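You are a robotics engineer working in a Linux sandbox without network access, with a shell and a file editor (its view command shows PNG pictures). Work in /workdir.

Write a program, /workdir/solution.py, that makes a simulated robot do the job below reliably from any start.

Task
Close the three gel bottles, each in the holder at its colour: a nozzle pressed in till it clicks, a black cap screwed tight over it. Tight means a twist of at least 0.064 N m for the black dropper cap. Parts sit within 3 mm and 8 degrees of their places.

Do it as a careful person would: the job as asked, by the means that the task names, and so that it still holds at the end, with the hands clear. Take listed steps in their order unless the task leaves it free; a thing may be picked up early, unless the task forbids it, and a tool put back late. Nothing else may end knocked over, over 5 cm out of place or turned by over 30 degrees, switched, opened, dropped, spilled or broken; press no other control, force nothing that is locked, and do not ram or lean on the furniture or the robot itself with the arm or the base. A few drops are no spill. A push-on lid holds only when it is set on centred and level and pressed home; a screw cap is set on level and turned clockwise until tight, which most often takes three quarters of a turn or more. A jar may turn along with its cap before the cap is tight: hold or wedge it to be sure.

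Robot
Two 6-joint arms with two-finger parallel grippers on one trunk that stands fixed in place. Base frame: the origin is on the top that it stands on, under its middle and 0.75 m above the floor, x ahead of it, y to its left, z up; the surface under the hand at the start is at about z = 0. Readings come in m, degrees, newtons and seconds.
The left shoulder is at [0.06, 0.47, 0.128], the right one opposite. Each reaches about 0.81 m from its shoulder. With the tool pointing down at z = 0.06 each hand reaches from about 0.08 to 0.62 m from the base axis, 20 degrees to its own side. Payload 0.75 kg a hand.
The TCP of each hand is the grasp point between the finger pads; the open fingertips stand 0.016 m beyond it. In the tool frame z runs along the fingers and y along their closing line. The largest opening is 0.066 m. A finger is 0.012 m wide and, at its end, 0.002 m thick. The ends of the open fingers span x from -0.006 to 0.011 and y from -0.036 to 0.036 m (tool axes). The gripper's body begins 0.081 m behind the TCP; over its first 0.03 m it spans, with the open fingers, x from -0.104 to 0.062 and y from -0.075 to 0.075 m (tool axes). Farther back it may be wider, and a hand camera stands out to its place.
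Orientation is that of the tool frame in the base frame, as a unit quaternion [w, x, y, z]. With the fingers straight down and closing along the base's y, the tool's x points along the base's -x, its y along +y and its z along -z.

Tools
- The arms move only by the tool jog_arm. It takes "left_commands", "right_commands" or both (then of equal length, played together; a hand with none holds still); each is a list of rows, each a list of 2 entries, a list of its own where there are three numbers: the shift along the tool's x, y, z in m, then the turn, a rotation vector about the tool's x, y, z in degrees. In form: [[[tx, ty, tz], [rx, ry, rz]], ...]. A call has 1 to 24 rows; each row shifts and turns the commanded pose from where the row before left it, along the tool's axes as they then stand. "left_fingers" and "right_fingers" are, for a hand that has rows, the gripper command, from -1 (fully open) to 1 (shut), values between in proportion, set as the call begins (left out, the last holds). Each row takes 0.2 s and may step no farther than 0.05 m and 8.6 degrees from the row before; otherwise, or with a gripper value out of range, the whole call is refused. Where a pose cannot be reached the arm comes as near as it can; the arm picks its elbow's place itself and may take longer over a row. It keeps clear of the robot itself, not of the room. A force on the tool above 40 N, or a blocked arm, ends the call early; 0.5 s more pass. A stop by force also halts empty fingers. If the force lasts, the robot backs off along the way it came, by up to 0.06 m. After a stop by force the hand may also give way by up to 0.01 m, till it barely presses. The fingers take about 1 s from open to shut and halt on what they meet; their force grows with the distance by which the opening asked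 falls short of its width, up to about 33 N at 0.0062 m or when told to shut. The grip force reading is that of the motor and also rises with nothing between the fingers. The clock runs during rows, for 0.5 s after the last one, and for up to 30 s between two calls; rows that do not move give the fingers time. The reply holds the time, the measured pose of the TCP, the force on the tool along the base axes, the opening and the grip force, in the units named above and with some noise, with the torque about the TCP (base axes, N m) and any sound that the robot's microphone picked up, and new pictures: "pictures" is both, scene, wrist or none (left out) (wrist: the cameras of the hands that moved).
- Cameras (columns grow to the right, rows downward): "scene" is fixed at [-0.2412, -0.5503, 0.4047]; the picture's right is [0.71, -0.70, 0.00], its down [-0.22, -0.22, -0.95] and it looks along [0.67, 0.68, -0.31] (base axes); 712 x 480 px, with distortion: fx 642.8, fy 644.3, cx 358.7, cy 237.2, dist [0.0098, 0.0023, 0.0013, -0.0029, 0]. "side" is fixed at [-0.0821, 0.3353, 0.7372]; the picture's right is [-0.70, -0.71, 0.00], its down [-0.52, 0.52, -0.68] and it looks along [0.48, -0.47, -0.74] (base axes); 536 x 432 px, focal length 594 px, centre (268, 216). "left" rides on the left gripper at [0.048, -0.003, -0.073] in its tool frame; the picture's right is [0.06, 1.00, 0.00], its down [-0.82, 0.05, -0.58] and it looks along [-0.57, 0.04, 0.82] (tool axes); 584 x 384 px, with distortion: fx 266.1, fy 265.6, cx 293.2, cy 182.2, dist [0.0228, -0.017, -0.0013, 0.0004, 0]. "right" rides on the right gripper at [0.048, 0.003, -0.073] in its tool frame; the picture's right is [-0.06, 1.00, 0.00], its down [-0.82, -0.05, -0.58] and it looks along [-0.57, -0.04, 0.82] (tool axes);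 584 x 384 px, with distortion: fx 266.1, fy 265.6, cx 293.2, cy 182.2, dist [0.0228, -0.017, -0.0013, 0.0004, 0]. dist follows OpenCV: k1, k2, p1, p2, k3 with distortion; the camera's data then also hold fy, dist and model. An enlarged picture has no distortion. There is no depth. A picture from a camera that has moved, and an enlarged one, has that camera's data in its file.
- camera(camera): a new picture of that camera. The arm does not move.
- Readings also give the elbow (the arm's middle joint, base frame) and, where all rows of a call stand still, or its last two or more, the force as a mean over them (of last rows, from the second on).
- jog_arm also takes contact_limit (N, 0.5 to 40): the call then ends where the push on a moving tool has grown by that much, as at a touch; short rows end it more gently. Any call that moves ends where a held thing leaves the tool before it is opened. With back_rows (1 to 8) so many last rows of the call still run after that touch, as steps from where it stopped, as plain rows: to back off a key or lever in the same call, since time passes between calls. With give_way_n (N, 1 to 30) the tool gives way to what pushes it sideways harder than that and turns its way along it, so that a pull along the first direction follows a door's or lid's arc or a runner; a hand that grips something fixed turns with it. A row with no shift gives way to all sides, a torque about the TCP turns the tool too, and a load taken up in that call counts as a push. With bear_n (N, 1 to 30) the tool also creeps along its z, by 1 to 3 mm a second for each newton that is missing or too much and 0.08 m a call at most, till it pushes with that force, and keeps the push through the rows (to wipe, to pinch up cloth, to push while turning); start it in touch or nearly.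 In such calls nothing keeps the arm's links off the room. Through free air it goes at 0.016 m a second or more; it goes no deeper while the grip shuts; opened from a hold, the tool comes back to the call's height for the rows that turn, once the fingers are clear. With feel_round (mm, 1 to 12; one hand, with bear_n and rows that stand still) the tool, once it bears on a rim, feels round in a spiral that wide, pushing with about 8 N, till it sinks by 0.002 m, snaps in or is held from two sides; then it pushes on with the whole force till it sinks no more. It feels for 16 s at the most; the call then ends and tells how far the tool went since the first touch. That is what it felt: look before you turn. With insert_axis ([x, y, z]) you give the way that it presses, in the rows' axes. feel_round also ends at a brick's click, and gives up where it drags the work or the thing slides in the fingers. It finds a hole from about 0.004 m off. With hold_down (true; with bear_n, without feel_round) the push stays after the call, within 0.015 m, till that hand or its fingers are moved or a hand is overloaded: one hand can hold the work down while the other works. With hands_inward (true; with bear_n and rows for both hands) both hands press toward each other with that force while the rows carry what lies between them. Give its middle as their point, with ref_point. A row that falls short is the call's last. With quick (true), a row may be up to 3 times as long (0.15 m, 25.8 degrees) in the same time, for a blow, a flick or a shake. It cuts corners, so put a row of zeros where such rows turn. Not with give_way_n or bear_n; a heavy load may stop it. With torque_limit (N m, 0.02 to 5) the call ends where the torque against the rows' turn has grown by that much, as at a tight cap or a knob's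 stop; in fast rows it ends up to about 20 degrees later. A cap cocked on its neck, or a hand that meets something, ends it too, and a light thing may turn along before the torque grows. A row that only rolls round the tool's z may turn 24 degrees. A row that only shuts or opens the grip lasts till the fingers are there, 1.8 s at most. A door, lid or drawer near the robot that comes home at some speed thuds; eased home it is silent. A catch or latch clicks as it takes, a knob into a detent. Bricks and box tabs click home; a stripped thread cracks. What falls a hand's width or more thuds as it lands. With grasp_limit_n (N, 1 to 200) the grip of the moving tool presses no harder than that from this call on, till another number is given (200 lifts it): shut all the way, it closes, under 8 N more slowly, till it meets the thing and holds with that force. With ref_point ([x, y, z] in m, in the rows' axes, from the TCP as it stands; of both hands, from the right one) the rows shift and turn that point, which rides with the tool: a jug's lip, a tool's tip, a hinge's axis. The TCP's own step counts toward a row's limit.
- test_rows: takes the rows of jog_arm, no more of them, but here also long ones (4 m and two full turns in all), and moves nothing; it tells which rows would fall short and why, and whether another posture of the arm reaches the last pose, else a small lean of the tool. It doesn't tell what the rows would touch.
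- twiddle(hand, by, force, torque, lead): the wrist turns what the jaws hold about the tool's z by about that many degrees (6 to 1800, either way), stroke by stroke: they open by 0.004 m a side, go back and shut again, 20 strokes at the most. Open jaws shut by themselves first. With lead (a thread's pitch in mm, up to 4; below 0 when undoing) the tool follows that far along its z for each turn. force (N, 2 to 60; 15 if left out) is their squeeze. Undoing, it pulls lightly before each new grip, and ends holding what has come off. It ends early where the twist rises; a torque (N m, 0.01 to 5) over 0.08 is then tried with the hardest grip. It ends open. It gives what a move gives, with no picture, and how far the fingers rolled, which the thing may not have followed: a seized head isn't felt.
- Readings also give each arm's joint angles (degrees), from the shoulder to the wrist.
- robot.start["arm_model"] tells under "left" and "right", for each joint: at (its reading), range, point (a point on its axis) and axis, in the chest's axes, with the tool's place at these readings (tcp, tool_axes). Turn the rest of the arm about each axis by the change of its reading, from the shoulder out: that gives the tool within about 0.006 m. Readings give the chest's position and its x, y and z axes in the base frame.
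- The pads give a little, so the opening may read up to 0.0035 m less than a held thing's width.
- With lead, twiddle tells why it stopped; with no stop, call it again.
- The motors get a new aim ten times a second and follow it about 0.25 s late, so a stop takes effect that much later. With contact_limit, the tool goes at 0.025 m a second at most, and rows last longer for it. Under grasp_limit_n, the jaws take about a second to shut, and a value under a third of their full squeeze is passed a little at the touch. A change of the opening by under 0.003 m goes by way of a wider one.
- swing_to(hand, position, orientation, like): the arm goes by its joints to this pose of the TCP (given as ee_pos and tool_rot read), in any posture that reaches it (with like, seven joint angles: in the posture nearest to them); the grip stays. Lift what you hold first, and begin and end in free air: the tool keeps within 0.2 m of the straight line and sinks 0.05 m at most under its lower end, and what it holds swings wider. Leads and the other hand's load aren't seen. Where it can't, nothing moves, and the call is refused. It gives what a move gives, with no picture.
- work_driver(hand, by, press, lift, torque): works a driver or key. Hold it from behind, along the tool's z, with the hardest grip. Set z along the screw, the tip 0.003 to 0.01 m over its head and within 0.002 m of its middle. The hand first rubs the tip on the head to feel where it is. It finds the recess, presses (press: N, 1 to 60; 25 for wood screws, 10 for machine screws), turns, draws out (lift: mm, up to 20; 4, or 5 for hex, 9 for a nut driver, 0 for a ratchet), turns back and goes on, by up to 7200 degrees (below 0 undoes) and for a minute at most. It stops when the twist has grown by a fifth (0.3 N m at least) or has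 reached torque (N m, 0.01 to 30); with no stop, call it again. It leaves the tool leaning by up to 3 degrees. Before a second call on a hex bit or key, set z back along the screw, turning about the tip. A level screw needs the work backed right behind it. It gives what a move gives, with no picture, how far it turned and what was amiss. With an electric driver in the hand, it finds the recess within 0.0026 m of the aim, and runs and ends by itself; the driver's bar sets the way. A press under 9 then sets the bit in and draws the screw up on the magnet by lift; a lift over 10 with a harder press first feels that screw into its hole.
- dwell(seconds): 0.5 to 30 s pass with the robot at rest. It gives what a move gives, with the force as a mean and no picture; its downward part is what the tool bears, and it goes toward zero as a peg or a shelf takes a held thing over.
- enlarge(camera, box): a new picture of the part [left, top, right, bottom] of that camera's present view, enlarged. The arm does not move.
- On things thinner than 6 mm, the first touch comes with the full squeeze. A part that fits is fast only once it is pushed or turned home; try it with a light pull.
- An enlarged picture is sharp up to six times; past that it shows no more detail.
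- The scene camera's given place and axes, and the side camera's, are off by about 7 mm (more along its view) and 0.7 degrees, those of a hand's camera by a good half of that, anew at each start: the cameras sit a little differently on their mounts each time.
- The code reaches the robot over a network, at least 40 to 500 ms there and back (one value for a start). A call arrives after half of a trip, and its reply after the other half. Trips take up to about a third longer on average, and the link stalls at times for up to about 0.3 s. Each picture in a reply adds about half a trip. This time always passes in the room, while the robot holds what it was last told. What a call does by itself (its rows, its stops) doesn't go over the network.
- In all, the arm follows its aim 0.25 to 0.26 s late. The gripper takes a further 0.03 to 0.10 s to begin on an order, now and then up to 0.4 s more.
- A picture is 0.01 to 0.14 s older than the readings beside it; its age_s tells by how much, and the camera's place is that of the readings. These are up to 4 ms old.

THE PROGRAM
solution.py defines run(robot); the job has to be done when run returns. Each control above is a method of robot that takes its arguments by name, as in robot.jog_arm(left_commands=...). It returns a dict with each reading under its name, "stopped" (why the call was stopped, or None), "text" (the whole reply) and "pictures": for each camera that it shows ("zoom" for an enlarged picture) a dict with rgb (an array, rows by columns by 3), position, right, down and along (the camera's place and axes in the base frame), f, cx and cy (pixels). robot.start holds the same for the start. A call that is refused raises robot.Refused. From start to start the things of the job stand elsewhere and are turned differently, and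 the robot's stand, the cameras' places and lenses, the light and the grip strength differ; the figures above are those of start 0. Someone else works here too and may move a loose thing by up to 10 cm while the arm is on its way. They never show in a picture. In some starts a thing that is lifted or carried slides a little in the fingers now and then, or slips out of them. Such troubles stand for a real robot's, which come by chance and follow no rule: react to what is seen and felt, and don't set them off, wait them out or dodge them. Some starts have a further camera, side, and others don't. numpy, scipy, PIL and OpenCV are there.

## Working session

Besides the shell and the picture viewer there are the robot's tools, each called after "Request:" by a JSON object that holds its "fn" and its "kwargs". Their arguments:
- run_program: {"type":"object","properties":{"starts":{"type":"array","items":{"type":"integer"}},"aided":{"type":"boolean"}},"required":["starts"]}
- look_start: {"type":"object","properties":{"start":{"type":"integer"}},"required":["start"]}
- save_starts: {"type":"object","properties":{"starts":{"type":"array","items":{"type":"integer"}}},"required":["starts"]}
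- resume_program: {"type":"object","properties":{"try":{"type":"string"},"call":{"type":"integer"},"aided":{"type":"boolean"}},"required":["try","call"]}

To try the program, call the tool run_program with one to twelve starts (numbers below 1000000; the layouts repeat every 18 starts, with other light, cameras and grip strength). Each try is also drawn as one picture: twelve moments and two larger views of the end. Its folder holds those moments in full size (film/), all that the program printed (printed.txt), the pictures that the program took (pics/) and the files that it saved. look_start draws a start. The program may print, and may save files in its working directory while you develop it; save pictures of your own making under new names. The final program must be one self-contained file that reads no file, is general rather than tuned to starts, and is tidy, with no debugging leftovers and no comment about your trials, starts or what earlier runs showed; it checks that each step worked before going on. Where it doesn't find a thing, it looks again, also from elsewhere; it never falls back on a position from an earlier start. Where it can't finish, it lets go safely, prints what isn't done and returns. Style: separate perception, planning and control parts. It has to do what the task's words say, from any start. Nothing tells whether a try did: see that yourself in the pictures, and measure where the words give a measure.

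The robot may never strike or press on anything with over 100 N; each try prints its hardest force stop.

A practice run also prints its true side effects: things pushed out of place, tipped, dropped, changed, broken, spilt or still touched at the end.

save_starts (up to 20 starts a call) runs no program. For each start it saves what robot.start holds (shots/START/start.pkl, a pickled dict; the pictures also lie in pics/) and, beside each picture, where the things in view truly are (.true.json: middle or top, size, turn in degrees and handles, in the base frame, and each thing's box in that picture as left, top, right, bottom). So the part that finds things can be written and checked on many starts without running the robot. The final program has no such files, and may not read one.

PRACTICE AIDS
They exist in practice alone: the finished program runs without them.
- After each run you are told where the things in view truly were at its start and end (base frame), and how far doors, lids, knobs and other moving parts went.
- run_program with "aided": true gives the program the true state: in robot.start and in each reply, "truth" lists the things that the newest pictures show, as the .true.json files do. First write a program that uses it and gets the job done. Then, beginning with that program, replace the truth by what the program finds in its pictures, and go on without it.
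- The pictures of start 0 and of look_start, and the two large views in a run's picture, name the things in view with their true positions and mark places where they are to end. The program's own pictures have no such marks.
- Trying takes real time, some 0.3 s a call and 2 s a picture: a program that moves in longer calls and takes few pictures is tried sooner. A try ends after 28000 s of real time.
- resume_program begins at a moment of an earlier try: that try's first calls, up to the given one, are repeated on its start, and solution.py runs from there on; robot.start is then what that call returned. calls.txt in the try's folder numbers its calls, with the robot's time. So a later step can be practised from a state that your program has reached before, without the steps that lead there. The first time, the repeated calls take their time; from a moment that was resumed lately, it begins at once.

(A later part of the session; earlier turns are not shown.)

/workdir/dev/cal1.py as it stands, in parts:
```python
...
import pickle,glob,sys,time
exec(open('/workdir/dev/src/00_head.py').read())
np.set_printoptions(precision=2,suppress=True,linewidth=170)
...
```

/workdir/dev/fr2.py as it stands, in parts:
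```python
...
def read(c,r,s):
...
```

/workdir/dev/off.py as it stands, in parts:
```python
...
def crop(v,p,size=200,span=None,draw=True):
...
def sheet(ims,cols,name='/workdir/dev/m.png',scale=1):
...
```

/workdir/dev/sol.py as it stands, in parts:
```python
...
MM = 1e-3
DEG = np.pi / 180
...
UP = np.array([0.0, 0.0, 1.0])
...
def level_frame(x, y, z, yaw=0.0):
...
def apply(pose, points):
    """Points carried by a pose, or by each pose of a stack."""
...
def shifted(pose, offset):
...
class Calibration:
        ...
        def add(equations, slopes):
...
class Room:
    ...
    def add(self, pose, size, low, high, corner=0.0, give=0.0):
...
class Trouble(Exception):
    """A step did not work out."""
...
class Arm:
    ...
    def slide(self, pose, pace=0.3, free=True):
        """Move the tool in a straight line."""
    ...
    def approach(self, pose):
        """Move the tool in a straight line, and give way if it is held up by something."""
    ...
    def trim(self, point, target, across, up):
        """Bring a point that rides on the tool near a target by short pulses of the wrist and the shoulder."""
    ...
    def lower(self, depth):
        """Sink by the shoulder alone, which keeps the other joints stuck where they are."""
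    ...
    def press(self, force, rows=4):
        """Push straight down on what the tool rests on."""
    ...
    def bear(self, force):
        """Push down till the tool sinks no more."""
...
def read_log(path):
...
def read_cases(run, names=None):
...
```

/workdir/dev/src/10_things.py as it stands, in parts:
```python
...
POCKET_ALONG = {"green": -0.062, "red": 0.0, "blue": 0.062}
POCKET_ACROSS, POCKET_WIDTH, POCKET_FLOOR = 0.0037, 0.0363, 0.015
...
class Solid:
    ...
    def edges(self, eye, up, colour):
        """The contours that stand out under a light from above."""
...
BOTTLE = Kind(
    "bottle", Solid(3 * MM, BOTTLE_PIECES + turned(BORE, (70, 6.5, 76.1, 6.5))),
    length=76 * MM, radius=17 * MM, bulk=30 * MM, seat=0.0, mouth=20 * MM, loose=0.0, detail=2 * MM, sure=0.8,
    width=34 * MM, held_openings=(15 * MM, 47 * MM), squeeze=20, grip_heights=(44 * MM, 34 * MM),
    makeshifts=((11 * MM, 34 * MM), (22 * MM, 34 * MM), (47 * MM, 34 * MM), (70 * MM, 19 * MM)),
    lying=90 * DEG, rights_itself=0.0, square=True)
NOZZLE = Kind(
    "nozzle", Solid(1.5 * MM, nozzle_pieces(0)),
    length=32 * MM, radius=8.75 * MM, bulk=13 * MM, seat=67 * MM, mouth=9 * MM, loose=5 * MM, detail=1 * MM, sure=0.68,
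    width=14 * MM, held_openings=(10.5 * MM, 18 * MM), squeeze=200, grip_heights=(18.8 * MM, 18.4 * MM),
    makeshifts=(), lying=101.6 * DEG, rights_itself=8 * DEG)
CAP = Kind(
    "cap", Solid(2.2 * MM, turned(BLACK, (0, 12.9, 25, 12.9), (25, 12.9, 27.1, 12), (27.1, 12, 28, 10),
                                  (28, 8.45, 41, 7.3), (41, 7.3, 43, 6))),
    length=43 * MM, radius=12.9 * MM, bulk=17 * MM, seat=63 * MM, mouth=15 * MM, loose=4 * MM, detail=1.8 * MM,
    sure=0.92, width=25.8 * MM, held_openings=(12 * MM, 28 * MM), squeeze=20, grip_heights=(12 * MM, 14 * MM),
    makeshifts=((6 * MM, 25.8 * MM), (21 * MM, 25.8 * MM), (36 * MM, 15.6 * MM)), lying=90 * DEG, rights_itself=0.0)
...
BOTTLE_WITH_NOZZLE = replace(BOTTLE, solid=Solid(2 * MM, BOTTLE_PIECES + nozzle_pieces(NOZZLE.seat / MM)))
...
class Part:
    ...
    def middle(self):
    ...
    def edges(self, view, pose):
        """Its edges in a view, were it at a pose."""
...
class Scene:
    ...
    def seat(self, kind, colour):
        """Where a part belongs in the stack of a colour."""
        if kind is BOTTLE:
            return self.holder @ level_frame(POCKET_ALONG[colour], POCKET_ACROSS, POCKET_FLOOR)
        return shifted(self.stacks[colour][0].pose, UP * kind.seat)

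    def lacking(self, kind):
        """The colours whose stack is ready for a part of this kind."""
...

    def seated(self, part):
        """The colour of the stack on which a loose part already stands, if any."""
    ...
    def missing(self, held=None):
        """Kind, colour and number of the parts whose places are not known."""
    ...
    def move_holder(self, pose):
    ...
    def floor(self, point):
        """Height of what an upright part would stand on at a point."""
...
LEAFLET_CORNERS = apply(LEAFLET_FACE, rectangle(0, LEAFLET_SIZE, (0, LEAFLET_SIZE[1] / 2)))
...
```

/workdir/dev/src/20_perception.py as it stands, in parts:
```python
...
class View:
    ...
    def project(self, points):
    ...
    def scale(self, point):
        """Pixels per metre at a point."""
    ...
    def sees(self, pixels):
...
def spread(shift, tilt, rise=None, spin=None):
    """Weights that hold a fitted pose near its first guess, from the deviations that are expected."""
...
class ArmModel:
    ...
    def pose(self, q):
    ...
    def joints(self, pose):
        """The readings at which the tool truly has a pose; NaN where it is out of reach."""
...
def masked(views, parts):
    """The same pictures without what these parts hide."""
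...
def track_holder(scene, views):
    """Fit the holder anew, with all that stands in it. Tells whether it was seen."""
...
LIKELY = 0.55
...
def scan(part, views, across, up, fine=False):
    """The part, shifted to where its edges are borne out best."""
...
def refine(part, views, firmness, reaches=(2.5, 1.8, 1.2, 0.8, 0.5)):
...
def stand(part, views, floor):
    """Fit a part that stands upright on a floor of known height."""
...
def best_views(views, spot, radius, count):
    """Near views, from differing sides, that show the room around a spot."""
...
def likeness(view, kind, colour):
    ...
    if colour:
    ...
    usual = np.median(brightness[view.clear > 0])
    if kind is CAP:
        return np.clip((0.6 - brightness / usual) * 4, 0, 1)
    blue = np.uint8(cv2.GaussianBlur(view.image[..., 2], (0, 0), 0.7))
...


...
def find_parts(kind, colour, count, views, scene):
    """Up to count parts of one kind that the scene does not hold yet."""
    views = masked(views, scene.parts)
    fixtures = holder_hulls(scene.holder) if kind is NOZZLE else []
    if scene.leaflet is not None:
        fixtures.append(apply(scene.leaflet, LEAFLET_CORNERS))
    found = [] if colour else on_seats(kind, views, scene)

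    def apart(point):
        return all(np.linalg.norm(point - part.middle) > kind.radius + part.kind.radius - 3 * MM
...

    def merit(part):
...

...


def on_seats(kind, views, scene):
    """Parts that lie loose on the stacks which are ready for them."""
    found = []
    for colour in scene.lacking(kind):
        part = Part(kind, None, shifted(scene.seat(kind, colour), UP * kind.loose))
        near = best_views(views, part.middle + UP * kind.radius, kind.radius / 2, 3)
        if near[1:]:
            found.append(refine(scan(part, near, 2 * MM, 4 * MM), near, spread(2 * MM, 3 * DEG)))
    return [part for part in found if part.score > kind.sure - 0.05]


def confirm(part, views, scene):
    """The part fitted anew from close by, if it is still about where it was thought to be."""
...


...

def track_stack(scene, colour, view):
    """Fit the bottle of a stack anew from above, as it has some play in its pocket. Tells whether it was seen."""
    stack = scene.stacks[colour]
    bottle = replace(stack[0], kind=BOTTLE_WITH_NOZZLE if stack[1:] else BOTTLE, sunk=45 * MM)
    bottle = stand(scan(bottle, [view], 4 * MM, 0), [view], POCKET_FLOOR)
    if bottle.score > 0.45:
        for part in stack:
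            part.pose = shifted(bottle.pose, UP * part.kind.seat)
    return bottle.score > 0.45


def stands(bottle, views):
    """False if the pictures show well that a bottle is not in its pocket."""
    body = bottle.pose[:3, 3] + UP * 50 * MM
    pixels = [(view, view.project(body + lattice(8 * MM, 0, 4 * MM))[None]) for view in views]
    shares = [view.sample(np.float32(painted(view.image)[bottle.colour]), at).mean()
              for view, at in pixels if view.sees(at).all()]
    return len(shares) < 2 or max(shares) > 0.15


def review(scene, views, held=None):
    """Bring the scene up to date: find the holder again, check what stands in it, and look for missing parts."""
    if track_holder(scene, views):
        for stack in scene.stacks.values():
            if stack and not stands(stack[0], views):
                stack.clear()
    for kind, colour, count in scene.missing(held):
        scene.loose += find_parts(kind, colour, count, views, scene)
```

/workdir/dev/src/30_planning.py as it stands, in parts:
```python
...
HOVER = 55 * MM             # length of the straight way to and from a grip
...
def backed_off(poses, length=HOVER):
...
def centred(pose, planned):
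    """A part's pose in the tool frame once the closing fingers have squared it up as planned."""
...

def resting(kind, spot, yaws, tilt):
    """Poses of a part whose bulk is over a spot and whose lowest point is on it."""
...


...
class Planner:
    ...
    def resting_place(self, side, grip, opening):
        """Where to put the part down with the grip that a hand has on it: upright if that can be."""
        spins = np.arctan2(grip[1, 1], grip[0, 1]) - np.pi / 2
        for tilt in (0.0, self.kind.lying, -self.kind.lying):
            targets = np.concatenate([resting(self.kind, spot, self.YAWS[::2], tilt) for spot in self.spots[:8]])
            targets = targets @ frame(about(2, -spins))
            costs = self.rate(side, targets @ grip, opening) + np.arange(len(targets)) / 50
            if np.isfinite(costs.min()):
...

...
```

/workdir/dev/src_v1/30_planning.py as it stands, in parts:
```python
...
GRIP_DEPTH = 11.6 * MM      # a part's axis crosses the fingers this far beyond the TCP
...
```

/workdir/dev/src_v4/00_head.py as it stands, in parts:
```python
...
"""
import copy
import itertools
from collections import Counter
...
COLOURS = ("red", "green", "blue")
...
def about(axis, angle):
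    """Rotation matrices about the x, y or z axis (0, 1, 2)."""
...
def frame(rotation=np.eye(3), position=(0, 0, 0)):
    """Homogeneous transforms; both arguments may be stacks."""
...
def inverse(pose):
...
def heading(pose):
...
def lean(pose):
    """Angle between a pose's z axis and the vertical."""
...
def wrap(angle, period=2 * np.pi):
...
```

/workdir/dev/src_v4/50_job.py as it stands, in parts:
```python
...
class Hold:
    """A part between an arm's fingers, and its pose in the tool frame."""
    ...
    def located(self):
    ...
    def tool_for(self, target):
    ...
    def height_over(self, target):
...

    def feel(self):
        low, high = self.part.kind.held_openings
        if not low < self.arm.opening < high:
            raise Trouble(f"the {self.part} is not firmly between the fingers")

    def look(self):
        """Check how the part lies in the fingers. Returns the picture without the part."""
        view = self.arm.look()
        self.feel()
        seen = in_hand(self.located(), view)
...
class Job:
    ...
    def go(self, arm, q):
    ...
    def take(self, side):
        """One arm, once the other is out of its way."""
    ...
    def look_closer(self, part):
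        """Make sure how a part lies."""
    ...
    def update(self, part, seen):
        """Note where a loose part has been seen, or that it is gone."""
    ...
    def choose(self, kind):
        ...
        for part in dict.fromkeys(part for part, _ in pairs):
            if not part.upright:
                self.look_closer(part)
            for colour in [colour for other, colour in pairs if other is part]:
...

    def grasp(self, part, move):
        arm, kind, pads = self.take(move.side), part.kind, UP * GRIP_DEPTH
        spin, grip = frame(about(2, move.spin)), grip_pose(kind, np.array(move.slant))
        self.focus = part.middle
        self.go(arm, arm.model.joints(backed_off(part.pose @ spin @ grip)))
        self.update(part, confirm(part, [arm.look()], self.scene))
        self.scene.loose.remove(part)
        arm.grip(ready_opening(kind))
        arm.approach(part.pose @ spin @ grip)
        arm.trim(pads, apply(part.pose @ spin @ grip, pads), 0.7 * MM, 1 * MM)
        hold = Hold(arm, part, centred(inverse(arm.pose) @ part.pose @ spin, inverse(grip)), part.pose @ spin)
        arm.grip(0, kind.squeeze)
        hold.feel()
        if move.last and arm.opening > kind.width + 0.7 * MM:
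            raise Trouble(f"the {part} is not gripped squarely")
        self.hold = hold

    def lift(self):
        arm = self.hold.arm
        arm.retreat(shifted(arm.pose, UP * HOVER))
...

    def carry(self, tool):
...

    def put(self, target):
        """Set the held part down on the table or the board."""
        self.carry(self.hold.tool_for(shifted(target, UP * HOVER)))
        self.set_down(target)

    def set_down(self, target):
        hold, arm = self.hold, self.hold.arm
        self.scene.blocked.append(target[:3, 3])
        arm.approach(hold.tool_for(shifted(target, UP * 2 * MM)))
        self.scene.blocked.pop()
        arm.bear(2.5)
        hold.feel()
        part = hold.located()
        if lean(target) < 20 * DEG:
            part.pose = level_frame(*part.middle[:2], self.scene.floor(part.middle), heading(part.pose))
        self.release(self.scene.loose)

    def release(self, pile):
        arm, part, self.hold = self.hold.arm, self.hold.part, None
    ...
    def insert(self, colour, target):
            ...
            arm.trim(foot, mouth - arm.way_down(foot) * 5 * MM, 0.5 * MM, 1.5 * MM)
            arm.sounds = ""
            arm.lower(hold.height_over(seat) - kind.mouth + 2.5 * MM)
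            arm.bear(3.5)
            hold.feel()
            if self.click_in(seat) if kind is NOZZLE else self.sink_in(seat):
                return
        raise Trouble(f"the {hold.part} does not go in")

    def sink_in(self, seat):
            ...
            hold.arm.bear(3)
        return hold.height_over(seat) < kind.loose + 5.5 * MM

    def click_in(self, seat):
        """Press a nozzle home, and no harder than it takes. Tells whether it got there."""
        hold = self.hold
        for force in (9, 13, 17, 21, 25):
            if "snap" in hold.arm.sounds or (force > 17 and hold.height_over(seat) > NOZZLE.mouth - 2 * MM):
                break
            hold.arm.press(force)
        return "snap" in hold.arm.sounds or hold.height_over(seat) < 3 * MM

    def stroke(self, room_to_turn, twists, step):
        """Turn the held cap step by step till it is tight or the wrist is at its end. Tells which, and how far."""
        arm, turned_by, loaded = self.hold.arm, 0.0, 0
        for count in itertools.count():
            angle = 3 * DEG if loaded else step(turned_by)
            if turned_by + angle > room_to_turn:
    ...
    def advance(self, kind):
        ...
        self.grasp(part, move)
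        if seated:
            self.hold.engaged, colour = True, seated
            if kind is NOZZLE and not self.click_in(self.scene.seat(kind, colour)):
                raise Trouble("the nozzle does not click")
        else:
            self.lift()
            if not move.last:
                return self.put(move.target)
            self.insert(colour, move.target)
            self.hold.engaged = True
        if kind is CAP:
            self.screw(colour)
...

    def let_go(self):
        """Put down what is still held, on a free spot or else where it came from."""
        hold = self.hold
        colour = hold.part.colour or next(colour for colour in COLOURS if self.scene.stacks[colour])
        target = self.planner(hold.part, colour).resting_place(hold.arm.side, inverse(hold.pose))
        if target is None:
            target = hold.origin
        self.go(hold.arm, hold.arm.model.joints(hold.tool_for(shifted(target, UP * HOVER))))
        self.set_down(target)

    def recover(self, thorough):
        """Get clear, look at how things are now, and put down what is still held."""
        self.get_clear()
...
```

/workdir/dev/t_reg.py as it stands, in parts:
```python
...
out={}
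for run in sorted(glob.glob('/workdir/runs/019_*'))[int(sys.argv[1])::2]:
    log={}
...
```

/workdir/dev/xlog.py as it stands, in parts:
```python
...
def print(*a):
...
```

```bash
cd /workdir; grep -h -E 'press [0-9]+.*snap' runs/01[79]*/log.txt | awk '{print $4}' | sort -n | uniq -c; grep -h -E 'press (17|21|25)' runs/01[79]*/log.txt | cut -c1-120 | head -30; for r in runs/01[79]*; do awk '/PICK/{k=$4 $5; n=0} /lower/{n++} /DONE/{if(n>1) print FILENAME,k,n}' $r/log.txt; done; grep -h -B3 -A12 'PRINT Looking again: the nozzle is not firmly' runs/019_start904/log.txt | cut -c1-170
```

```text
      7 9
     34 13
      1 17
      1 25
 511   1473   press 17 foot [-3.8  5.9  1.8] lean 2.4 op 13.0 F [2.5, -3.6, 20.0] 
 512   1474   press 21 foot [-4.3  6.   0.2] lean 2.6 op 13.0 F [0.7, -0.3, 23.5] 
 513   1476   press 25 foot [-4.3  5.9 -1.8] lean 2.8 op 13.0 F [2.6, -2.5, 25.1] snap
 540   1557   press 17 foot [0.4 3.  1.9] lean 1.9 op 12.6 F [0.2, -6.5, 22.1] 
 541   1558   press 21 foot [ 0.7  4.4 -0.7] lean 2.6 op 12.6 F [0.1, -6.8, 29.6] 
 542   1560   press 25 foot [ 0.9  4.8 -0.8] lean 2.8 op 12.6 F [-1.3, -5.9, 33.3] 
 237    613   press 17 foot [-0.4 -2.3 -0.4] lean 1.6 op 12.5 F [1.5, 8.0, 20.2] snap
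runs/017_start720/log.txt cap[ 2
runs/017_start727/log.txt redbottle 3
runs/019_start901/log.txt greenbottle 2
runs/019_start901/log.txt bluebottle 2
runs/019_start908/log.txt bluebottle 2
runs/019_start909/log.txt greenbottle 2
runs/019_start912/log.txt cap[ 3
runs/019_start913/log.txt cap[ 3
runs/019_start916/log.txt greenbottle 2
runs/019_start916/log.txt cap[ 2
 213    500   confirm nozzle 1 [ 0.7  0.8 -0.2 -0.1  0.  -0.1] 0.75
 218    511   trim [1.6 1.1 0.4] -> [0.2 0.1 0.6] calls 3
 219    512   shut  op 6.0 F [1.3, -0.5, 0.9] 
 219    512 PRINT Looking again: the nozzle is not firmly between the fingers.
 219    512 RECOVER False [ 0.28 -0.06  0.02] None
 233    546   holder True [-0.1  1.   0.   0.   0.  -0.1] 0.90
 233    546 review 4 nozzle [279. -51.  18.] lean 102 sc 0.80 missing [] cpu 66
 239    573 closer [ 0.2  0.4  0.8  0.1  0.2 -0.7] nozzle [279. -50.  19.] lean 102 sc 0.71
checkpoint 239 call 239 clock 572.8 cpu 70
 239    573 PICK nozzle [279. -50.  19.] lean 102 sc 0.71 right slant 104 cost 5.6 to [280. -47.  20.] lean 102
 241    582   confirm nozzle 1 [-0.2  0.2 -0.1  1.6 -0.1  0.1] 0.82
 247    594   trim [-0.8  0.2  0.5] -> [ 0.5 -0.3 -0.2] calls 4
 248    595   shut  op 14.1 F [0.3, 1.9, 0.6] 
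 250    598   in_hand [-0.2  0.   0.9 -0.1  2.1  0.5] 0.78 foot [-16.3  -0.2   7.6] op 13.5
 252    602   in_hand [-0.   0.1  0.6  0.1  1.9 -0.4] 0.81 foot [-16.9  -0.1   8.3] op 13.3
 254    607   press 2.5 foot [280.  -48.1  20.5] lean 101.6 op 12.8 F [2.8, 5.0, 10.0] 
```

```bash
cd /workdir; grep -l 'press 25' runs/01[79]*/log.txt; f=$(grep -l 'press 25' runs/01[79]*/log.txt | head -1); awk '$1>=490 && $1<=546' $f | cut -c1-170; awk '/PICK cap/{p=1} p' runs/019_start912/log.txt | grep -E 'TRUE|lower|press 3.5|DONE|in_hand' | head -50 | cut -c1-150
```

```text
runs/019_start909/log.txt
runs/019_start913/log.txt
 493   1437   trim [-1.   0.7  1.2] -> [-0.1  0.3  0.4] calls 3
 494   1438   shut  op 13.0 F [3.2, -4.7, 0.5] 
 496   1442   in_hand [-0.1  0.1 -0.2  0.   0.4  0. ] 0.92 foot [ 2.3  0.  30.6] op 13.0
 498   1449   in_hand [ 0.   0.1 -0.1  0.1 -0.1 -0. ] 0.76 foot [ 2.4  0.  30.5] op 13.0
 498   1449   stack True [ 0.5  0.  -0.   0.   0.   0.9] vs pocket [0.5 0. ]
 498   1449   TRUE nozzle part [2.3 1.5 1.3] seat [ 1.1  1.7 -0. ] rel(tool) [-0.8  0.9 -1.3]
 504   1461   trim [-0.4 -1.3 -0.4] -> [-0.1  0.3 -1.1] calls 4
 505   1463   lower 6.4 foot [-0.9  1.2  8.5] lean 0.9 op 13.0 F [-4.0, 7.3, 1.0] 
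 506   1464   press 3.5 foot [-1.1  1.6  7.4] lean 1.1 op 13.0 F [2.6, -3.4, 6.6] 
 507   1466   press 3.5 foot [-1.9  3.   5.9] lean 1.3 op 13.0 F [3.7, -7.4, 9.9] 
 508   1468   press 3.5 foot [-2.2  3.3  5.2] lean 1.4 op 13.0 F [4.5, -9.9, 11.6] 
 509   1470   press 9 foot [-3.   4.6  4.5] lean 1.8 op 13.0 F [0.9, -0.3, 11.8] 
 510   1471   press 13 foot [-3.4  5.2  3.4] lean 2.1 op 13.0 F [1.2, -2.4, 17.1] 
 511   1473   press 17 foot [-3.8  5.9  1.8] lean 2.4 op 13.0 F [2.5, -3.6, 20.0] 
 512   1474   press 21 foot [-4.3  6.   0.2] lean 2.6 op 13.0 F [0.7, -0.3, 23.5] 
 513   1476   !! left None snap
 513   1476   press 25 foot [-4.3  5.9 -1.8] lean 2.8 op 13.0 F [2.6, -2.5, 25.1] snap
 517   1483 DONE [0, 1, 2]
 517   1483 PICK nozzle [369.  -6.  22.] lean 0 sc 0.72 right slant 0 cost 0.8 last
 521   1497   confirm nozzle 1 GONE
 521   1497 PRINT Looking again: the nozzle is not where it was.
 521   1497 RECOVER False [ 0.37 -0.01  0.02] None
 529   1521   holder True [-0.8  0.3  0.   0.   0.   0.9] 0.90
 529   1521 review 4 nozzle [366. -61.  22.] lean 0 sc 0.73 missing [] cpu 144
 529   1521 PICK nozzle [366. -61.  22.] lean 0 sc 0.73 right slant 0 cost 0.0 last
 531   1530   confirm nozzle 1 [ 0.1  1.2  0.   0.   0.  -0. ] 0.85
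 535   1538   trim [ 0.8 -0.3 -1. ] -> [-0.5  0.3  0.3] calls 2
 536   1540   shut  op 12.8 F [4.0, 4.6, 0.4] 
 538   1544   in_hand [-0.5  0.2 -0.2 -0.1  0.1  0. ] 0.68 foot [ 2.1 -0.2 30.6] op 12.8
 540   1549   in_hand [-1.1  0.4  0.3 -0.3 -3.6 -0. ] 0.76 foot [ 1.1 -0.3 30.9] op 12.8
 540   1549   stack True [2.8 1.7 0.  0.  0.  0.5] vs pocket [2.8 1.7]
 540   1549   TRUE nozzle part [3.2 1.4 1.2] seat [2.7 2.1 0. ] rel(tool) [ 0.5 -0.8 -1.2]
 545   1559   trim [ 0.7 -0.  -1.1] -> [ 0.  -0.5  0.7] calls 3
 546   1560   lower 8.2 foot [0.2 1.1 8.9] lean 0.3 op 12.8 F [-1.4, -1.7, 4.1] 
 546   1359   in_hand [-0.  -0.3 -1.6  0.  -1.2 -0. ] 0.89 foot [-0.7  0.1 21.1] op 24.1
 548   1364   in_hand [-1.  -0.3 -0.6 -0.2 -3.4 -0. ] 0.82 foot [-2.2  0.5 20.2] op 24.1
 548   1364   TRUE cap part [-8.7  2.   3.4] seat [-7.4  1.2 -0. ] rel(tool) [-0.2  1.5 -3.5]
 554   1374   lower 7.9 foot [ 0.1  0.5 16.4] lean 0.2 op 24.1 F [-1.6, -2.2, 4.3] 
 555   1375   press 3.5 foot [-0.1  0.3 16. ] lean 0.4 op 24.0 F [0.9, 2.5, 7.5] 
 561   1384   lower 7.1 foot [ 0.  -0.9 18.5] lean 0.5 op 24.0 F [-2.2, -7.4, 3.7] 
 562   1386   press 3.5 foot [ 0.  -0.8 18.4] lean 0.5 op 24.0 F [0.0, 1.0, 7.7] 
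 568   1395   lower 6.1 foot [ 0.   1.9 13.6] lean 0.0 op 24.0 F [-1.9, -5.2, 0.3] 
 569   1397   press 3.5 foot [-1.5  1.1  8.7] lean 0.6 op 24.0 F [-0.9, -3.3, 1.2] 
 570   1398   press 3.5 foot [-1.2  0.5  7.1] lean 0.8 op 24.0 F [-0.3, -2.3, 6.6] 
 571   1399   press 3.5 foot [-1.2  0.6  7. ] lean 0.8 op 24.0 F [3.2, 7.7, 11.9] 
 704   1592 DONE [2, 3, 0]
 713   1616   in_hand [ 0.2 -0.5 -1.9 -0.1 -0.6 -0. ] 0.90 foot [-0.1 -0.  22.1] op 24.9
 716   1624   in_hand [ 0.5 -0.3 -0.6  0.1 -0.5  0. ] 0.83 foot [-0.  -0.  21.6] op 24.9
 733   1659   in_hand [-0.5  0.3 -2.5  0.1 -1.1 -0. ] 0.89 foot [-0.3  0.1 21.1] op 24.2
 735   1664   in_hand [-0.2  0.2  0.3 -0.   0.6  0. ] 0.86 foot [-0.9  0.1 21.5] op 24.0
 735   1664   TRUE cap part [-7.2  1.7  1.5] seat [-6.8  1.6 -0. ] rel(tool) [ 0.2 -0.3 -1.6]
 740   1672   lower 8.2 foot [ 0.1 -1.3 12.5] lean 0.5 op 24.0 F [-1.3, 3.0, 1.9] 
 741   1674   press 3.5 foot [ 0.1 -0.8  7.2] lean 0.9 op 24.0 F [0.4, -2.4, 4.1] 
 742   1675   press 3.5 foot [ 0.2 -0.4  6.4] lean 0.9 op 24.0 F [-1.4, 2.7, 6.8] 
 743   1677   press 3.5 foot [ 0.2 -0.4  6.3] lean 0.9 op 24.0 F [0.2, -0.5, 11.2] 
 886   1880 DONE [3, 3, 0]
```

```bash
cd /workdir; awk '$1>=520 && $1<=552' runs/019_start913/log.txt | cut -c1-170; grep -i nozzle runs/019_start913/printed.txt | head; ls runs/019_start913; cat > dev/t.py <<'E'
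from off import *
for s in ('019_start909','017_start723','017_start720'):
    L=read_log(f'/workdir/runs/{s}/log.pkl'); seen=set()
    for n,name,kw,r in L:
        for t in r.get('truth') or []:
            k=(t['name'],tuple(np.round(t['centre'],2)))
            if 'nozzle' in t['name'] and k not in seen and t['centre'][2]<.04: seen.add(k); print(s,n,t['name'],t['centre'],t['tilt'])
    del L
E
OMP_NUM_THREADS=1 python3 dev/t.py
```

```text
 526   1531   trim [-0.4 -0.5 -0.7] -> [ 0.3 -0.1  0.7] calls 7
 527   1532   shut  op 12.5 F [1.5, -3.3, -0.4] 
 529   1536   in_hand [-2.2  0.2  4.  -0.3  0.7 -0. ] 0.72 foot [ 0.6 -0.2 35. ] op 12.5
 531   1542   in_hand [-0.7  0.2  2.7 -0.1  0.6 -0. ] 0.68 foot [-0.4  0.2 37.8] op 12.5
 531   1542   stack True [-0.4 -0.  -0.   0.   0.   0.1] vs pocket [-0.4 -0. ]
 531   1542   TRUE nozzle part [-2.3 -3.8 -5.3] seat [-3.5 -1.3 -0. ] rel(tool) [-2.6  0.6  5.3]
 534   1547   trim [-0.2  0.1 -0.4] -> [-0.1  0.2 -0.6] calls 1
 535   1549   lower 6.9 foot [-0.7  0.4  5.8] lean 1.1 op 12.5 F [-2.2, 9.7, -1.8] 
 536   1550   press 3.5 foot [-0.9  1.4  3.2] lean 1.5 op 12.5 F [-1.6, 1.6, 4.7] 
 537   1552   press 3.5 foot [-0.8  1.3  3. ] lean 1.5 op 12.6 F [0.8, -5.6, 10.1] 
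 538   1554   press 9 foot [-0.5  1.9  2.8] lean 1.7 op 12.6 F [1.0, -8.1, 16.5] 
 539   1555   press 13 foot [-0.1  2.8  2.6] lean 1.8 op 12.6 F [-0.8, -1.4, 17.5] 
 540   1557   press 17 foot [0.4 3.  1.9] lean 1.9 op 12.6 F [0.2, -6.5, 22.1] 
 541   1558   press 21 foot [ 0.7  4.4 -0.7] lean 2.6 op 12.6 F [0.1, -6.8, 29.6] 
 542   1560   press 25 foot [ 0.9  4.8 -0.8] lean 2.8 op 12.6 F [-1.3, -5.9, 33.3] 
 546   1567 DONE [2, 1, 0]
 546   1567 PICK nozzle [318.  38.  22.] lean 0 sc 0.68 left slant 0 cost 0.4 last
 548   1573   confirm nozzle 1 [-0.6 -0.1  0.   0.   0.   0. ] 0.86
Looking again: the nozzle is not firmly between the fingers.
Not done: the blue bottle is not in the holder; the blue bottle has no nozzle clicked in; the blue bottle has no cap screwed tight.
calls.txt
cases.pkl
ck_100.pkl
ck_43.pkl
ck_464.pkl
ck_514.pkl
ck_546.pkl
ck_577.pkl
ck_72.pkl
ck_747.pkl
film
film.png
log.pkl
log.txt
pics
printed.txt
solution.py
019_start909 0 dropper nozzle [0.377, 0.134, 0.025] 0
019_start909 0 dropper nozzle [0.366, 0.055, 0.025] 0
019_start909 0 dropper nozzle [0.368, -0.008, 0.025] 0
019_start909 519 dropper nozzle [0.365, -0.063, 0.025] 0
019_start909 867 dropper nozzle [0.376, 0.135, 0.025] 0
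017_start723 0 dropper nozzle [0.377, 0.043, 0.025] 0
017_start723 0 dropper nozzle [0.377, -0.005, 0.016] 102
017_start723 0 dropper nozzle [0.339, -0.07, 0.028] 0
017_start723 214 dropper nozzle [0.207, -0.102, 0.017] 100
017_start723 244 dropper nozzle [0.205, -0.103, 0.026] 5
017_start723 245 dropper nozzle [0.205, -0.103, 0.025] 5
017_start720 0 dropper nozzle [0.471, 0.026, 0.016] 102
017_start720 0 dropper nozzle [0.474, -0.1, 0.025] 0
017_start720 0 dropper nozzle [0.37, -0.111, 0.025] 0
017_start720 589 dropper nozzle [0.357, 0.102, 0.018] 102
017_start720 593 dropper nozzle [0.352, 0.103, 0.017] 102
```

```bash
cd /workdir; python3 - <<'E'
p='dev/src/10_things.py'; s=open(p).read()
old=s[s.index('        if kind is BOTTLE:\n            return self.holder @ level_frame(POCKET'):s.index('    def lacking(')]
s=s.replace(old,'''        return self.holder @ level_frame(POCKET_ALONG[colour], POCKET_ACROSS, POCKET_FLOOR + kind.seat)

''')
open(p,'w').write(s)

p='dev/src/20_perception.py'; s=open(p).read()
old=s[s.index('def track_stack('):]
new='''def track_stack(scene, colour, view):
    """Fit the bottle of a stack anew from above, and shift the holder with it. Tells whether it was seen."""
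    stack = scene.stacks[colour]
    bottle = replace(stack[0], kind=BOTTLE_WITH_NOZZLE if stack[1:] else BOTTLE, sunk=45 * MM)
    bottle = stand(scan(bottle, [view], 11 * MM, 0), [view], POCKET_FLOOR)
    if bottle.score > LIKELY:
        scene.move_holder(shifted(scene.holder, (bottle.pose - stack[0].pose)[:3, 3] * (1, 1, 0)))
    return bottle.score > LIKELY


def absent(part, views, scene):
    """Whether the pictures show the place of a part well, and the part is not in it."""
    def shows(view):
        points = apply(part.pose, part.edges(view, part.pose).points)
        return view.scale(part.middle) > 750 and view.sees(view.project(points)).mean() > 0.6

    views = list(filter(shows, masked(views, [other for other in scene.parts if other is not part])))
    return len(views) > 1 and scan(part, views, 2.2 * part.kind.detail, 0, fine=True).score < 0.3


def review(scene, views, held=None):
    """Bring the scene up to date: find the holder again, check the known parts, and look for the missing ones."""
    scene.loose = [part for part in scene.loose if not absent(part, views, scene)]
    if track_holder(scene, views):
        for stack in scene.stacks.values():
            if stack and absent(replace(stack[0], sunk=BOTTLE.mouth), views, scene):
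                stack.clear()
    for kind, colour, count in scene.missing(held):
        scene.loose += find_parts(kind, colour, count, views, scene)
'''
s=s.replace(old,new); open(p,'w').write(s)
E
python3 dev/build.py
cat > dev/t_abs.py <<'E'
from off import *
def sc_(part,orig,views,scene):
    def shows(view):
        points = apply(part.pose, part.edges(view, part.pose).points)
        return view.scale(part.middle) > 750 and view.sees(view.project(points)).mean() > 0.6
    views = list(filter(shows, masked(views, [other for other in scene.parts if other is not orig])))
    return len(views), scan(part, views, 2.2 * part.kind.detail, 0, fine=True).score if len(views)>1 else np.nan
for run in sorted(glob.glob('/workdir/runs/019_*'))[int(sys.argv[1])::2]:
    k=0
    for n,name,a,truth in read_cases(run,['review']):
        sc,V=a[:2]
        if not sc.parts: continue
        k+=1
        if k>4: continue
        ok=track_holder(sc,V); out=[]
        for p in sc.loose: out.append('%s%d:%.2f'%(p.kind.name[0],*sc_(p,p,V,sc)))
        out.append('|')
        for c,st in sc.stacks.items():
            if st: out.append('%s%d/%d:%.2f'%(c[0],len(st),*sc_(replace(st[0],sunk=.02),st[0],V,sc)))
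        out.append('| off')
        for p in sc.loose[::2]: out.append('%s%d:%.2f'%(p.kind.name[0],*sc_(replace(p,pose=shifted(p.pose,(.021,.023,0))),p,V,sc)))
        print(run[-3:],n,len(V),ok,' '.join(o for o in out if 'nan' not in o),flush=True)
E
export OMP_NUM_THREADS=1; python3 dev/t_abs.py 0 > dev/o1.txt 2>&1 & python3 dev/t_abs.py 1 > dev/o2.txt 2>&1; wait; cat dev/o1.txt dev/o2.txt
```

```text
904 233 4 True c4:0.98 c4:0.98 c4:0.95 | | off c4:-0.05 c4:-0.05
906 101 4 True n4:0.71 | g1/3:0.83 | off n3:0.16
906 162 4 True | g1/2:0.69 | off c2:0.07
909 145 14 True c3:0.98 c5:0.90 n5:0.70 n4:0.72 n5:0.70 | g1/4:0.68 b1/4:0.76 | off b2:0.23 c5:0.03 n4:0.14 n5:0.18
909 181 14 True b2:0.76 c3:0.92 c3:0.97 n4:0.62 n5:0.63 n4:0.61 | g1/2:0.66 b1/2:0.87 | off b2:0.13 c3:-0.01 n5:0.14 n4:0.14
909 221 16 True b2:0.79 c6:0.99 c7:0.98 c3:0.95 n6:0.70 n5:0.70 n6:0.70 | g1/5:0.77 b1/7:0.82 | off b2:0.09 c6:-0.04 n6:0.13 n6:0.12
909 258 14 True c3:0.98 c5:0.89 n5:0.68 n4:0.69 n5:0.70 | g1/4:0.63 b1/5:0.77 | off c5:0.05 n4:0.14 n5:0.17
913 126 4 True c2:0.97 c2:0.97 n3:0.27 n2:0.62 | r1/4:0.81 g1/2:0.80 | off c2:0.05 n2:0.15
913 156 14 True c2:0.96 c2:0.95 c4:0.91 n3:0.19 n5:0.67 n6:0.66 | g1/2:0.87 | off c2:0.00 c3:0.01 n4:0.16
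913 193 14 True c4:0.98 c4:0.98 c3:0.93 n2:0.21 n4:0.66 n3:0.66 b3:0.45 | r1/2:0.87 g1/2:0.80 | off c3:0.16 c4:0.02 n4:0.09 b3:-0.02
913 234 16 True c5:0.99 c3:0.98 c7:0.89 n4:0.22 n4:0.65 n5:0.69 b9:0.78 | r1/4:0.90 g1/3:0.87 | off c6:0.05 c6:-0.05 n5:0.17 b8:-0.02
908 138 4 True n2:0.68 n3:0.27 | | off
908 173 14 True c2:0.97 c2:0.96 c2:0.96 n4:0.77 n6:0.67 n2:0.30 b3:0.66 | r1/4:0.83 b1/3:0.79 | off c3:0.03 c2:0.14 n5:0.28 b3:0.03
908 218 18 True c2:0.97 c3:0.85 c5:0.98 n3:0.74 n7:0.61 n6:0.32 | r1/3:0.94 b1/2:0.89 | off c4:0.02 c3:-0.02 n5:0.21
908 252 16 True c4:0.98 c7:0.98 c6:0.97 n3:0.83 n5:0.70 n3:0.35 | r1/7:0.88 b1/4:0.84 | off c5:-0.12 c6:0.03 n4:0.28
912 143 14 True b4:0.82 c4:0.97 c3:0.98 c4:0.94 n4:0.69 n3:0.75 n5:0.72 | r1/4:0.79 g1/4:0.73 | off b3:-0.04 c2:-0.05 n5:0.16 n4:0.17
912 180 14 True b2:0.84 c3:0.85 c4:0.98 c4:0.98 n4:0.71 n5:0.68 n4:0.70 | r1/3:0.91 g1/2:0.90 | off b2:0.00 c4:-0.13 n4:0.17 n2:0.16
912 220 16 True b4:0.84 c3:0.97 c6:0.99 c5:0.94 n5:0.68 n6:0.70 n6:0.74 | r1/6:0.88 g1/9:0.84 | off b4:-0.01 c6:-0.08 n5:0.16 n5:0.14
912 256 14 True b4:0.85 c4:0.96 c3:0.96 c4:0.97 n4:0.66 n3:0.73 n5:0.70 | r1/4:0.78 g1/4:0.71 | off b3:-0.03 c2:-0.02 n5:0.15 n4:0.17
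916 540 4 True | r2/2:0.13 | off
916 552 4 True | r2/2:0.16 | off c2:0.06
916 588 4 True | | off
916 619 4 True | | off
```

```bash
cd /workdir; sed -i 's/0, fine=True).score < 0.3$/0, fine=True).score < 0.42/' dev/src/20_perception.py; python3 dev/build.py
cat > dev/t.py <<'E'
from off import *
ims=[]
def seat_fit(kind,colour,views,scene):
    part = Part(kind, None, shifted(scene.seat(kind, colour), UP * kind.loose/2), sunk=kind.mouth*(kind is NOZZLE))
    near = best_views(views, part.middle + UP * kind.radius, kind.radius / 2, 3)
    if not near[1:]: return 'few'
    p=refine(scan(part, near, 2 * MM, 6 * MM), near, spread(2 * MM, 3 * DEG))
    if len(ims)<32 and len(scene.stacks[colour])>1: ims.extend(crop(v,p,190) for v in near[:2])
    return f'{p.score:.2f} z{(p.pose-scene.seat(kind,colour))[2,3]*1000:.1f}'
for s in ('916','909','912','906'):
    k=0
    for n,name,a,truth in read_cases('/workdir/runs/019_start'+s,['review']):
        sc,V=a[:2]
        if not sc.parts: continue
        k+=1
        if k>4: break
        track_holder(sc,V)
        print(s,n,len(V),' | '.join(f"{c}{len(st)} N {seat_fit(NOZZLE,c,V,sc)} C {seat_fit(CAP,c,V,sc)}" for c,st in sc.stacks.items() if st),flush=True)
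sheet(ims,8)
E
OMP_NUM_THREADS=1 python3 dev/t.py
```

```text
916 540 4 red2 N few C few | green2 N few C few | blue3 N 0.29 z3.2 C 0.73 z0.7
916 552 4 red2 N few C few | green2 N few C few | blue3 N 0.24 z1.4 C 0.94 z1.2
916 588 4 red2 N few C few | green2 N few C few | blue3 N 0.28 z8.3 C 0.95 z2.4
916 619 4 red2 N few C few | green2 N few C few | blue3 N 0.23 z1.0 C 0.95 z2.4
909 145 14 green1 N 0.46 z-0.7 C 0.16 z-5.1 | blue1 N 0.47 z-1.0 C 0.04 z2.5
909 181 14 green1 N 0.43 z-0.3 C 0.15 z-3.8 | blue1 N 0.46 z0.3 C 0.20 z0.1
909 221 16 green1 N 0.42 z0.5 C 0.11 z-2.1 | blue1 N 0.54 z-2.5 C 0.19 z-2.8
909 258 14 green1 N 0.47 z-0.7 C 0.16 z-5.0 | blue1 N 0.50 z-0.6 C 0.07 z2.7
912 143 14 red1 N 0.42 z-1.2 C 0.00 z1.7 | green1 N 0.45 z-0.3 C 0.08 z1.9
912 180 14 red1 N 0.51 z-1.7 C 0.20 z-0.7 | green1 N 0.57 z-2.5 C 0.19 z1.5
912 220 16 red1 N 0.50 z-1.1 C 0.25 z-5.6 | green1 N 0.47 z-2.2 C 0.19 z-3.9
912 256 14 red1 N 0.46 z-1.0 C 0.02 z1.9 | green1 N 0.49 z-0.8 C 0.08 z1.9
906 101 4 green1 N 0.42 z-2.0 C 0.03 z0.6
906 162 4 green1 N 0.43 z-1.4 C few
```

View /workdir/dev/m.png

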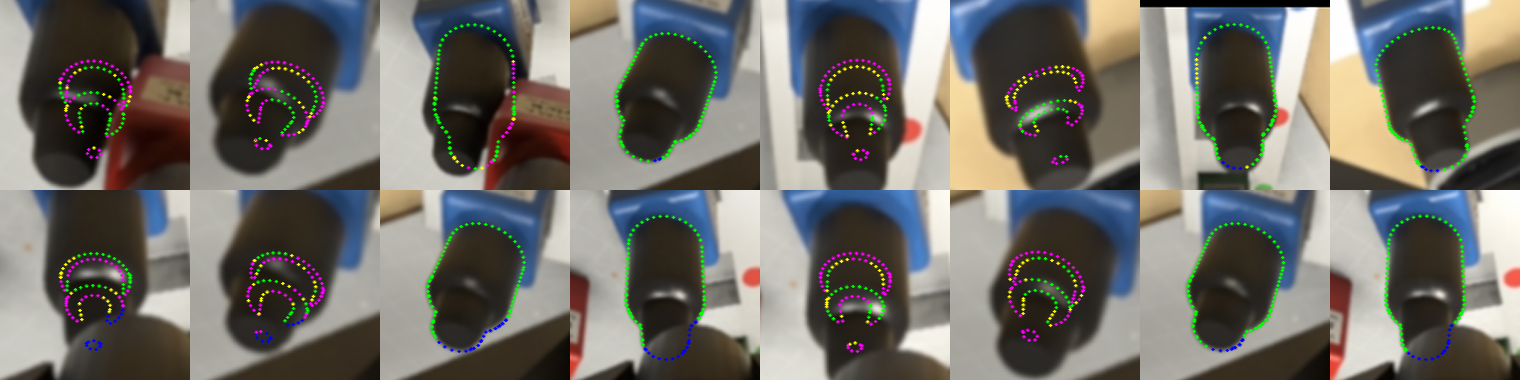

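```bash
cd /workdir; cat > dev/t.py <<'E'
from off import *
ims=[]
def seat_fit(kind,colour,views,scene):
    part = Part(kind, None, shifted(scene.seat(kind, colour), UP * kind.loose/2), sunk=kind.mouth*(kind is NOZZLE))
    near = best_views(views, part.middle + UP * kind.radius, kind.radius / 2, 3)
    if not near[1:]: return 'few'
    p=refine(scan(part, near, 2 * MM, 6 * MM), near, spread(2 * MM, 3 * DEG))
    if len(ims)<32 and kind is NOZZLE: ims.extend(crop(v,p,190) for v in near[:2])
    return f'{p.score:.2f} z{(p.pose-scene.seat(kind,colour))[2,3]*1000:.1f}'
for run in glob.glob('/workdir/runs/01[679]*/cases.pkl'):
    k=0
    if '916' in run: continue
    for n,name,a,truth in read_cases(run[:-10],['review']):
        sc,V=a[:2]
        if not any(len(s)==2 for s in sc.stacks.values()): continue
        k+=1
        if k>3: break
        track_holder(sc,V)
        print(run[-13:-10],n,len(V),' | '.join(f"{c}{len(st)} N {seat_fit(NOZZLE,c,V,sc)} C {seat_fit(CAP,c,V,sc)}" for c,st in sc.stacks.items() if len(st)==2),flush=True)
sheet(ims,8)
E
OMP_NUM_THREADS=1 python3 dev/t.py
```

```text
909 529 4 blue2 N 0.66 z1.0 C 0.04 z2.3
723 260 4 red2 N 0.62 z1.3 C 0.26 z2.7 | blue2 N 0.69 z1.0 C 0.11 z2.7
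720 563 4 blue2 N few C few
720 679 14 green2 N 0.64 z0.7 C 0.13 z-2.5 | blue2 N 0.60 z1.9 C 0.33 z-6.4
904 233 4 red2 N 0.73 z1.5 C 0.08 z0.8 | green2 N few C few
```

View /workdir/dev/m.png

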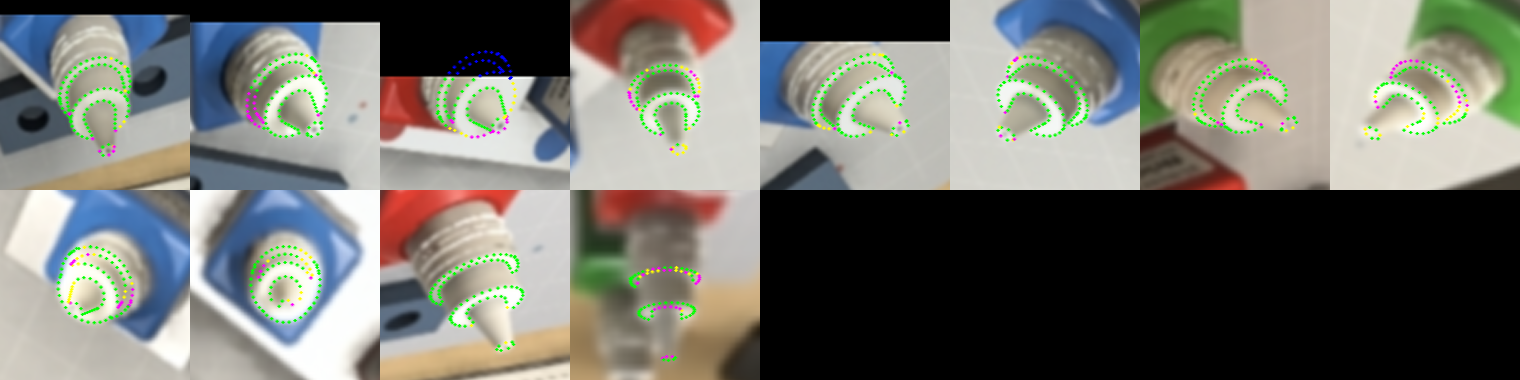

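```bash
cd /workdir; python3 - <<'E'
p='dev/src/20_perception.py'; s=open(p).read()
def sub(old,new):
    global s
    assert s.count(old)==1,(s.count(old),old)
    s=s.replace(old,new)
sub('''    views = masked(views, scene.parts)
    fixtures = holder_hulls''','''    found = [] if colour else on_seats(kind, views, scene)
    views = masked(views, scene.parts)
    fixtures = holder_hulls''')
sub('''        fixtures.append(apply(scene.leaflet, LEAFLET_CORNERS))
    found = [] if colour else on_seats(kind, views, scene)
''','''        fixtures.append(apply(scene.leaflet, LEAFLET_CORNERS))
''')
old=s[s.index('def on_seats('):s.index('def confirm(')]
sub(old,'''def on_seats(kind, views, scene):
    """Parts that lie loose on the stacks which are ready for them."""
    found = []
    for colour in set(scene.lacking(kind)) - {scene.seated(part) for part in scene.loose if part.kind is kind}:
        part = Part(kind, None, shifted(scene.seat(kind, colour), UP * kind.loose), sunk=kind.mouth * (kind is NOZZLE))
        near = best_views(views, part.middle + UP * kind.radius, kind.radius / 2, 3)
        if near[1:]:
            found.append(replace(refine(scan(part, near, 2 * MM, 6 * MM), near, spread(2 * MM, 3 * DEG)), sunk=0.0))
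    return [part for part in found if part.score > kind.sure - 0.08]


''')
open(p,'w').write(s)

p='dev/src/30_planning.py'; s=open(p).read()
sub('''def resting(kind''','''def unspun(target, grip):
    """A held part's pose in a frame that was planned for fingers which close along its y."""
    return target @ frame(about(2, np.pi / 2 - np.arctan2(grip[1, 1], grip[0, 1])))


def resting(kind''')
sub('''        spins = np.arctan2(grip[1, 1], grip[0, 1]) - np.pi / 2
''','')
sub('''            targets = targets @ frame(about(2, -spins))
''','''            targets = unspun(targets, grip)
''')
open(p,'w').write(s)

p='dev/src/50_job.py'; s=open(p).read()
sub('''    def feel(self):
        low, high = self.part.kind.held_openings
        if not low < self.arm.opening < high:
            raise Trouble(f"the {self.part} is not firmly between the fingers")
''','''    def feel(self):
        """Check the opening. It also tells whether a bottle is held by its faces or across its corners."""
        kind, opening = self.part.kind, self.arm.opening
        if not kind.held_openings[0] < opening < kind.held_openings[1]:
            raise Trouble(f"the {self.part} is not firmly between the fingers")
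        if kind.square and opening > 0.8 * kind.width:
            roll = np.arctan2(self.pose[1, 1], self.pose[1, 0]) - (opening > 1.15 * kind.width) * np.pi / 4
            self.pose = self.pose @ frame(about(2, wrap(roll, np.pi / 2)))
''')
sub('''            if not part.upright:
                self.look_closer(part)''','''            if not (part.upright and part.score > LIKELY or self.scene.seated(part)):
                self.look_closer(part)''')
old=s[s.index('    def grasp('):s.index('    def lift(')]
sub(old,'''    def grasp(self, part, move):
        arm, kind, pads = self.take(move.side), part.kind, UP * GRIP_DEPTH
        grip = frame(about(2, move.spin)) @ move.grip
        self.focus = part.middle
        self.go(arm, arm.model.joints(backed_off(part.pose @ grip)))
        self.update(part, confirm(part, [arm.look()], self.scene))
        self.scene.loose.remove(part)
        arm.grip(move.opening)
        arm.approach(part.pose @ grip)
        arm.trim(pads, apply(part.pose @ grip, pads), 0.7 * MM, 1 * MM)
        hold = Hold(arm, part, centred(inverse(arm.pose) @ part.pose, inverse(grip)), part.pose)
        arm.grip(0, kind.squeeze)
        arm.sounds = ""
        hold.feel()
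        if move.last and not -3.5 * MM < arm.opening - kind.width < 0.7 * MM:
            raise Trouble(f"the {part} is not gripped squarely")
        self.hold = hold

''')
old=s[s.index('    def put('):s.index('    def release(')]
sub(old,'''    def put(self, target):
        """Set the held part down on the table or the board."""
        hold = self.hold
        self.carry(hold.tool_for(shifted(target, UP * HOVER)))
        self.scene.blocked.append(target[:3, 3])
        hold.arm.approach(hold.tool_for(shifted(target, UP * 2 * MM)))
        self.scene.blocked.pop()
        self.set_down()

    def set_down(self):
        """Let the held part sink till it rests, and leave it there."""
        self.hold.arm.bear(2.5)
        part = self.hold.located()
        if lean(part.pose) < 20 * DEG:
            part.pose = level_frame(*part.middle[:2], self.scene.floor(part.middle), heading(part.pose))
        self.release(self.scene.loose)

''')
sub('''            arm.sounds = ""
            arm.lower(''','''            arm.lower(''')
sub('''            if self.click_in(seat) if kind is NOZZLE else self.sink_in(seat):
                return
''','''            if self.click_in(seat) if kind is NOZZLE else self.sink_in(seat):
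                hold.engaged = True
                return
''')
sub('''        return hold.height_over(seat) < kind.loose + 5.5 * MM
''','''        return hold.height_over(seat) < 12 * MM
''')
old=s[s.index('    def click_in('):s.index('    def stroke(')]
sub(old,'''    def click_in(self, seat):
        """Press a nozzle till it clicks, and no harder. Tells whether it did; if not, it stands on the rim."""
        hold, arm = self.hold, self.hold.arm
        for force in (9, 13, 17, 21, 25):
            if "snap" in arm.sounds or (force > 17 and hold.height_over(seat) > NOZZLE.mouth - 2 * MM):
                break
            with contextlib.suppress(Trouble):
                arm.press(force)
        if "snap" not in arm.sounds and (hold.engaged or hold.height_over(seat) < NOZZLE.loose - 2 * MM):
            hold.engaged = True
            raise Trouble("the nozzle does not click")
        return "snap" in arm.sounds

''')
old=s[s.index('        if seated:\n'):s.index('        if kind is CAP:\n            self.screw')]
sub(old,'''        if seated:
            self.hold.engaged, colour = True, seated
            if kind is NOZZLE:
                self.click_in(self.scene.seat(kind, colour))
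        else:
            self.lift()
            target = unspun(move.target, inverse(self.hold.pose))
            if not move.last:
                return self.put(target)
            self.insert(colour, target)
''')
old=s[s.index('    def let_go('):s.index('    def recover(')]
sub(old,'''    def let_go(self):
        """Put down what is still held, on a free spot or else where it came from."""
        hold, arm = self.hold, self.hold.arm
        planner = self.planner(hold.part, hold.part.colour or COLOURS[0])
        target = planner.resting_place(arm.side, inverse(hold.pose), arm.opening + 12 * MM)
        target = hold.origin if target is None else target
        self.go(arm, arm.model.joints(hold.tool_for(shifted(target, UP * HOVER))))
        arm.slide(hold.tool_for(shifted(target, UP * 2 * MM)), pace=0.15, free=False)
        hold.part.score = 0.0
        self.set_down()

''')
open(p,'w').write(s)
p='dev/src/00_head.py'; s=open(p).read()
sub('import copy\n','import contextlib\nimport copy\n')
open(p,'w').write(s)
E
python3 dev/build.py; sed -n '/def track_stack/,/^def absent/p' dev/src/20_perception.py
```

```text
def track_stack(scene, colour, view):
    """Fit the bottle of a stack anew from above, and shift the holder with it. Tells whether it was seen."""
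    stack = scene.stacks[colour]
    bottle = replace(stack[0], kind=BOTTLE_WITH_NOZZLE if stack[1:] else BOTTLE, sunk=45 * MM)
    bottle = stand(scan(bottle, [view], 11 * MM, 0), [view], POCKET_FLOOR)
    if bottle.score > LIKELY:
        scene.move_holder(shifted(scene.holder, (bottle.pose - stack[0].pose)[:3, 3] * (1, 1, 0)))
    return bottle.score > LIKELY


def absent(part, views, scene):
```

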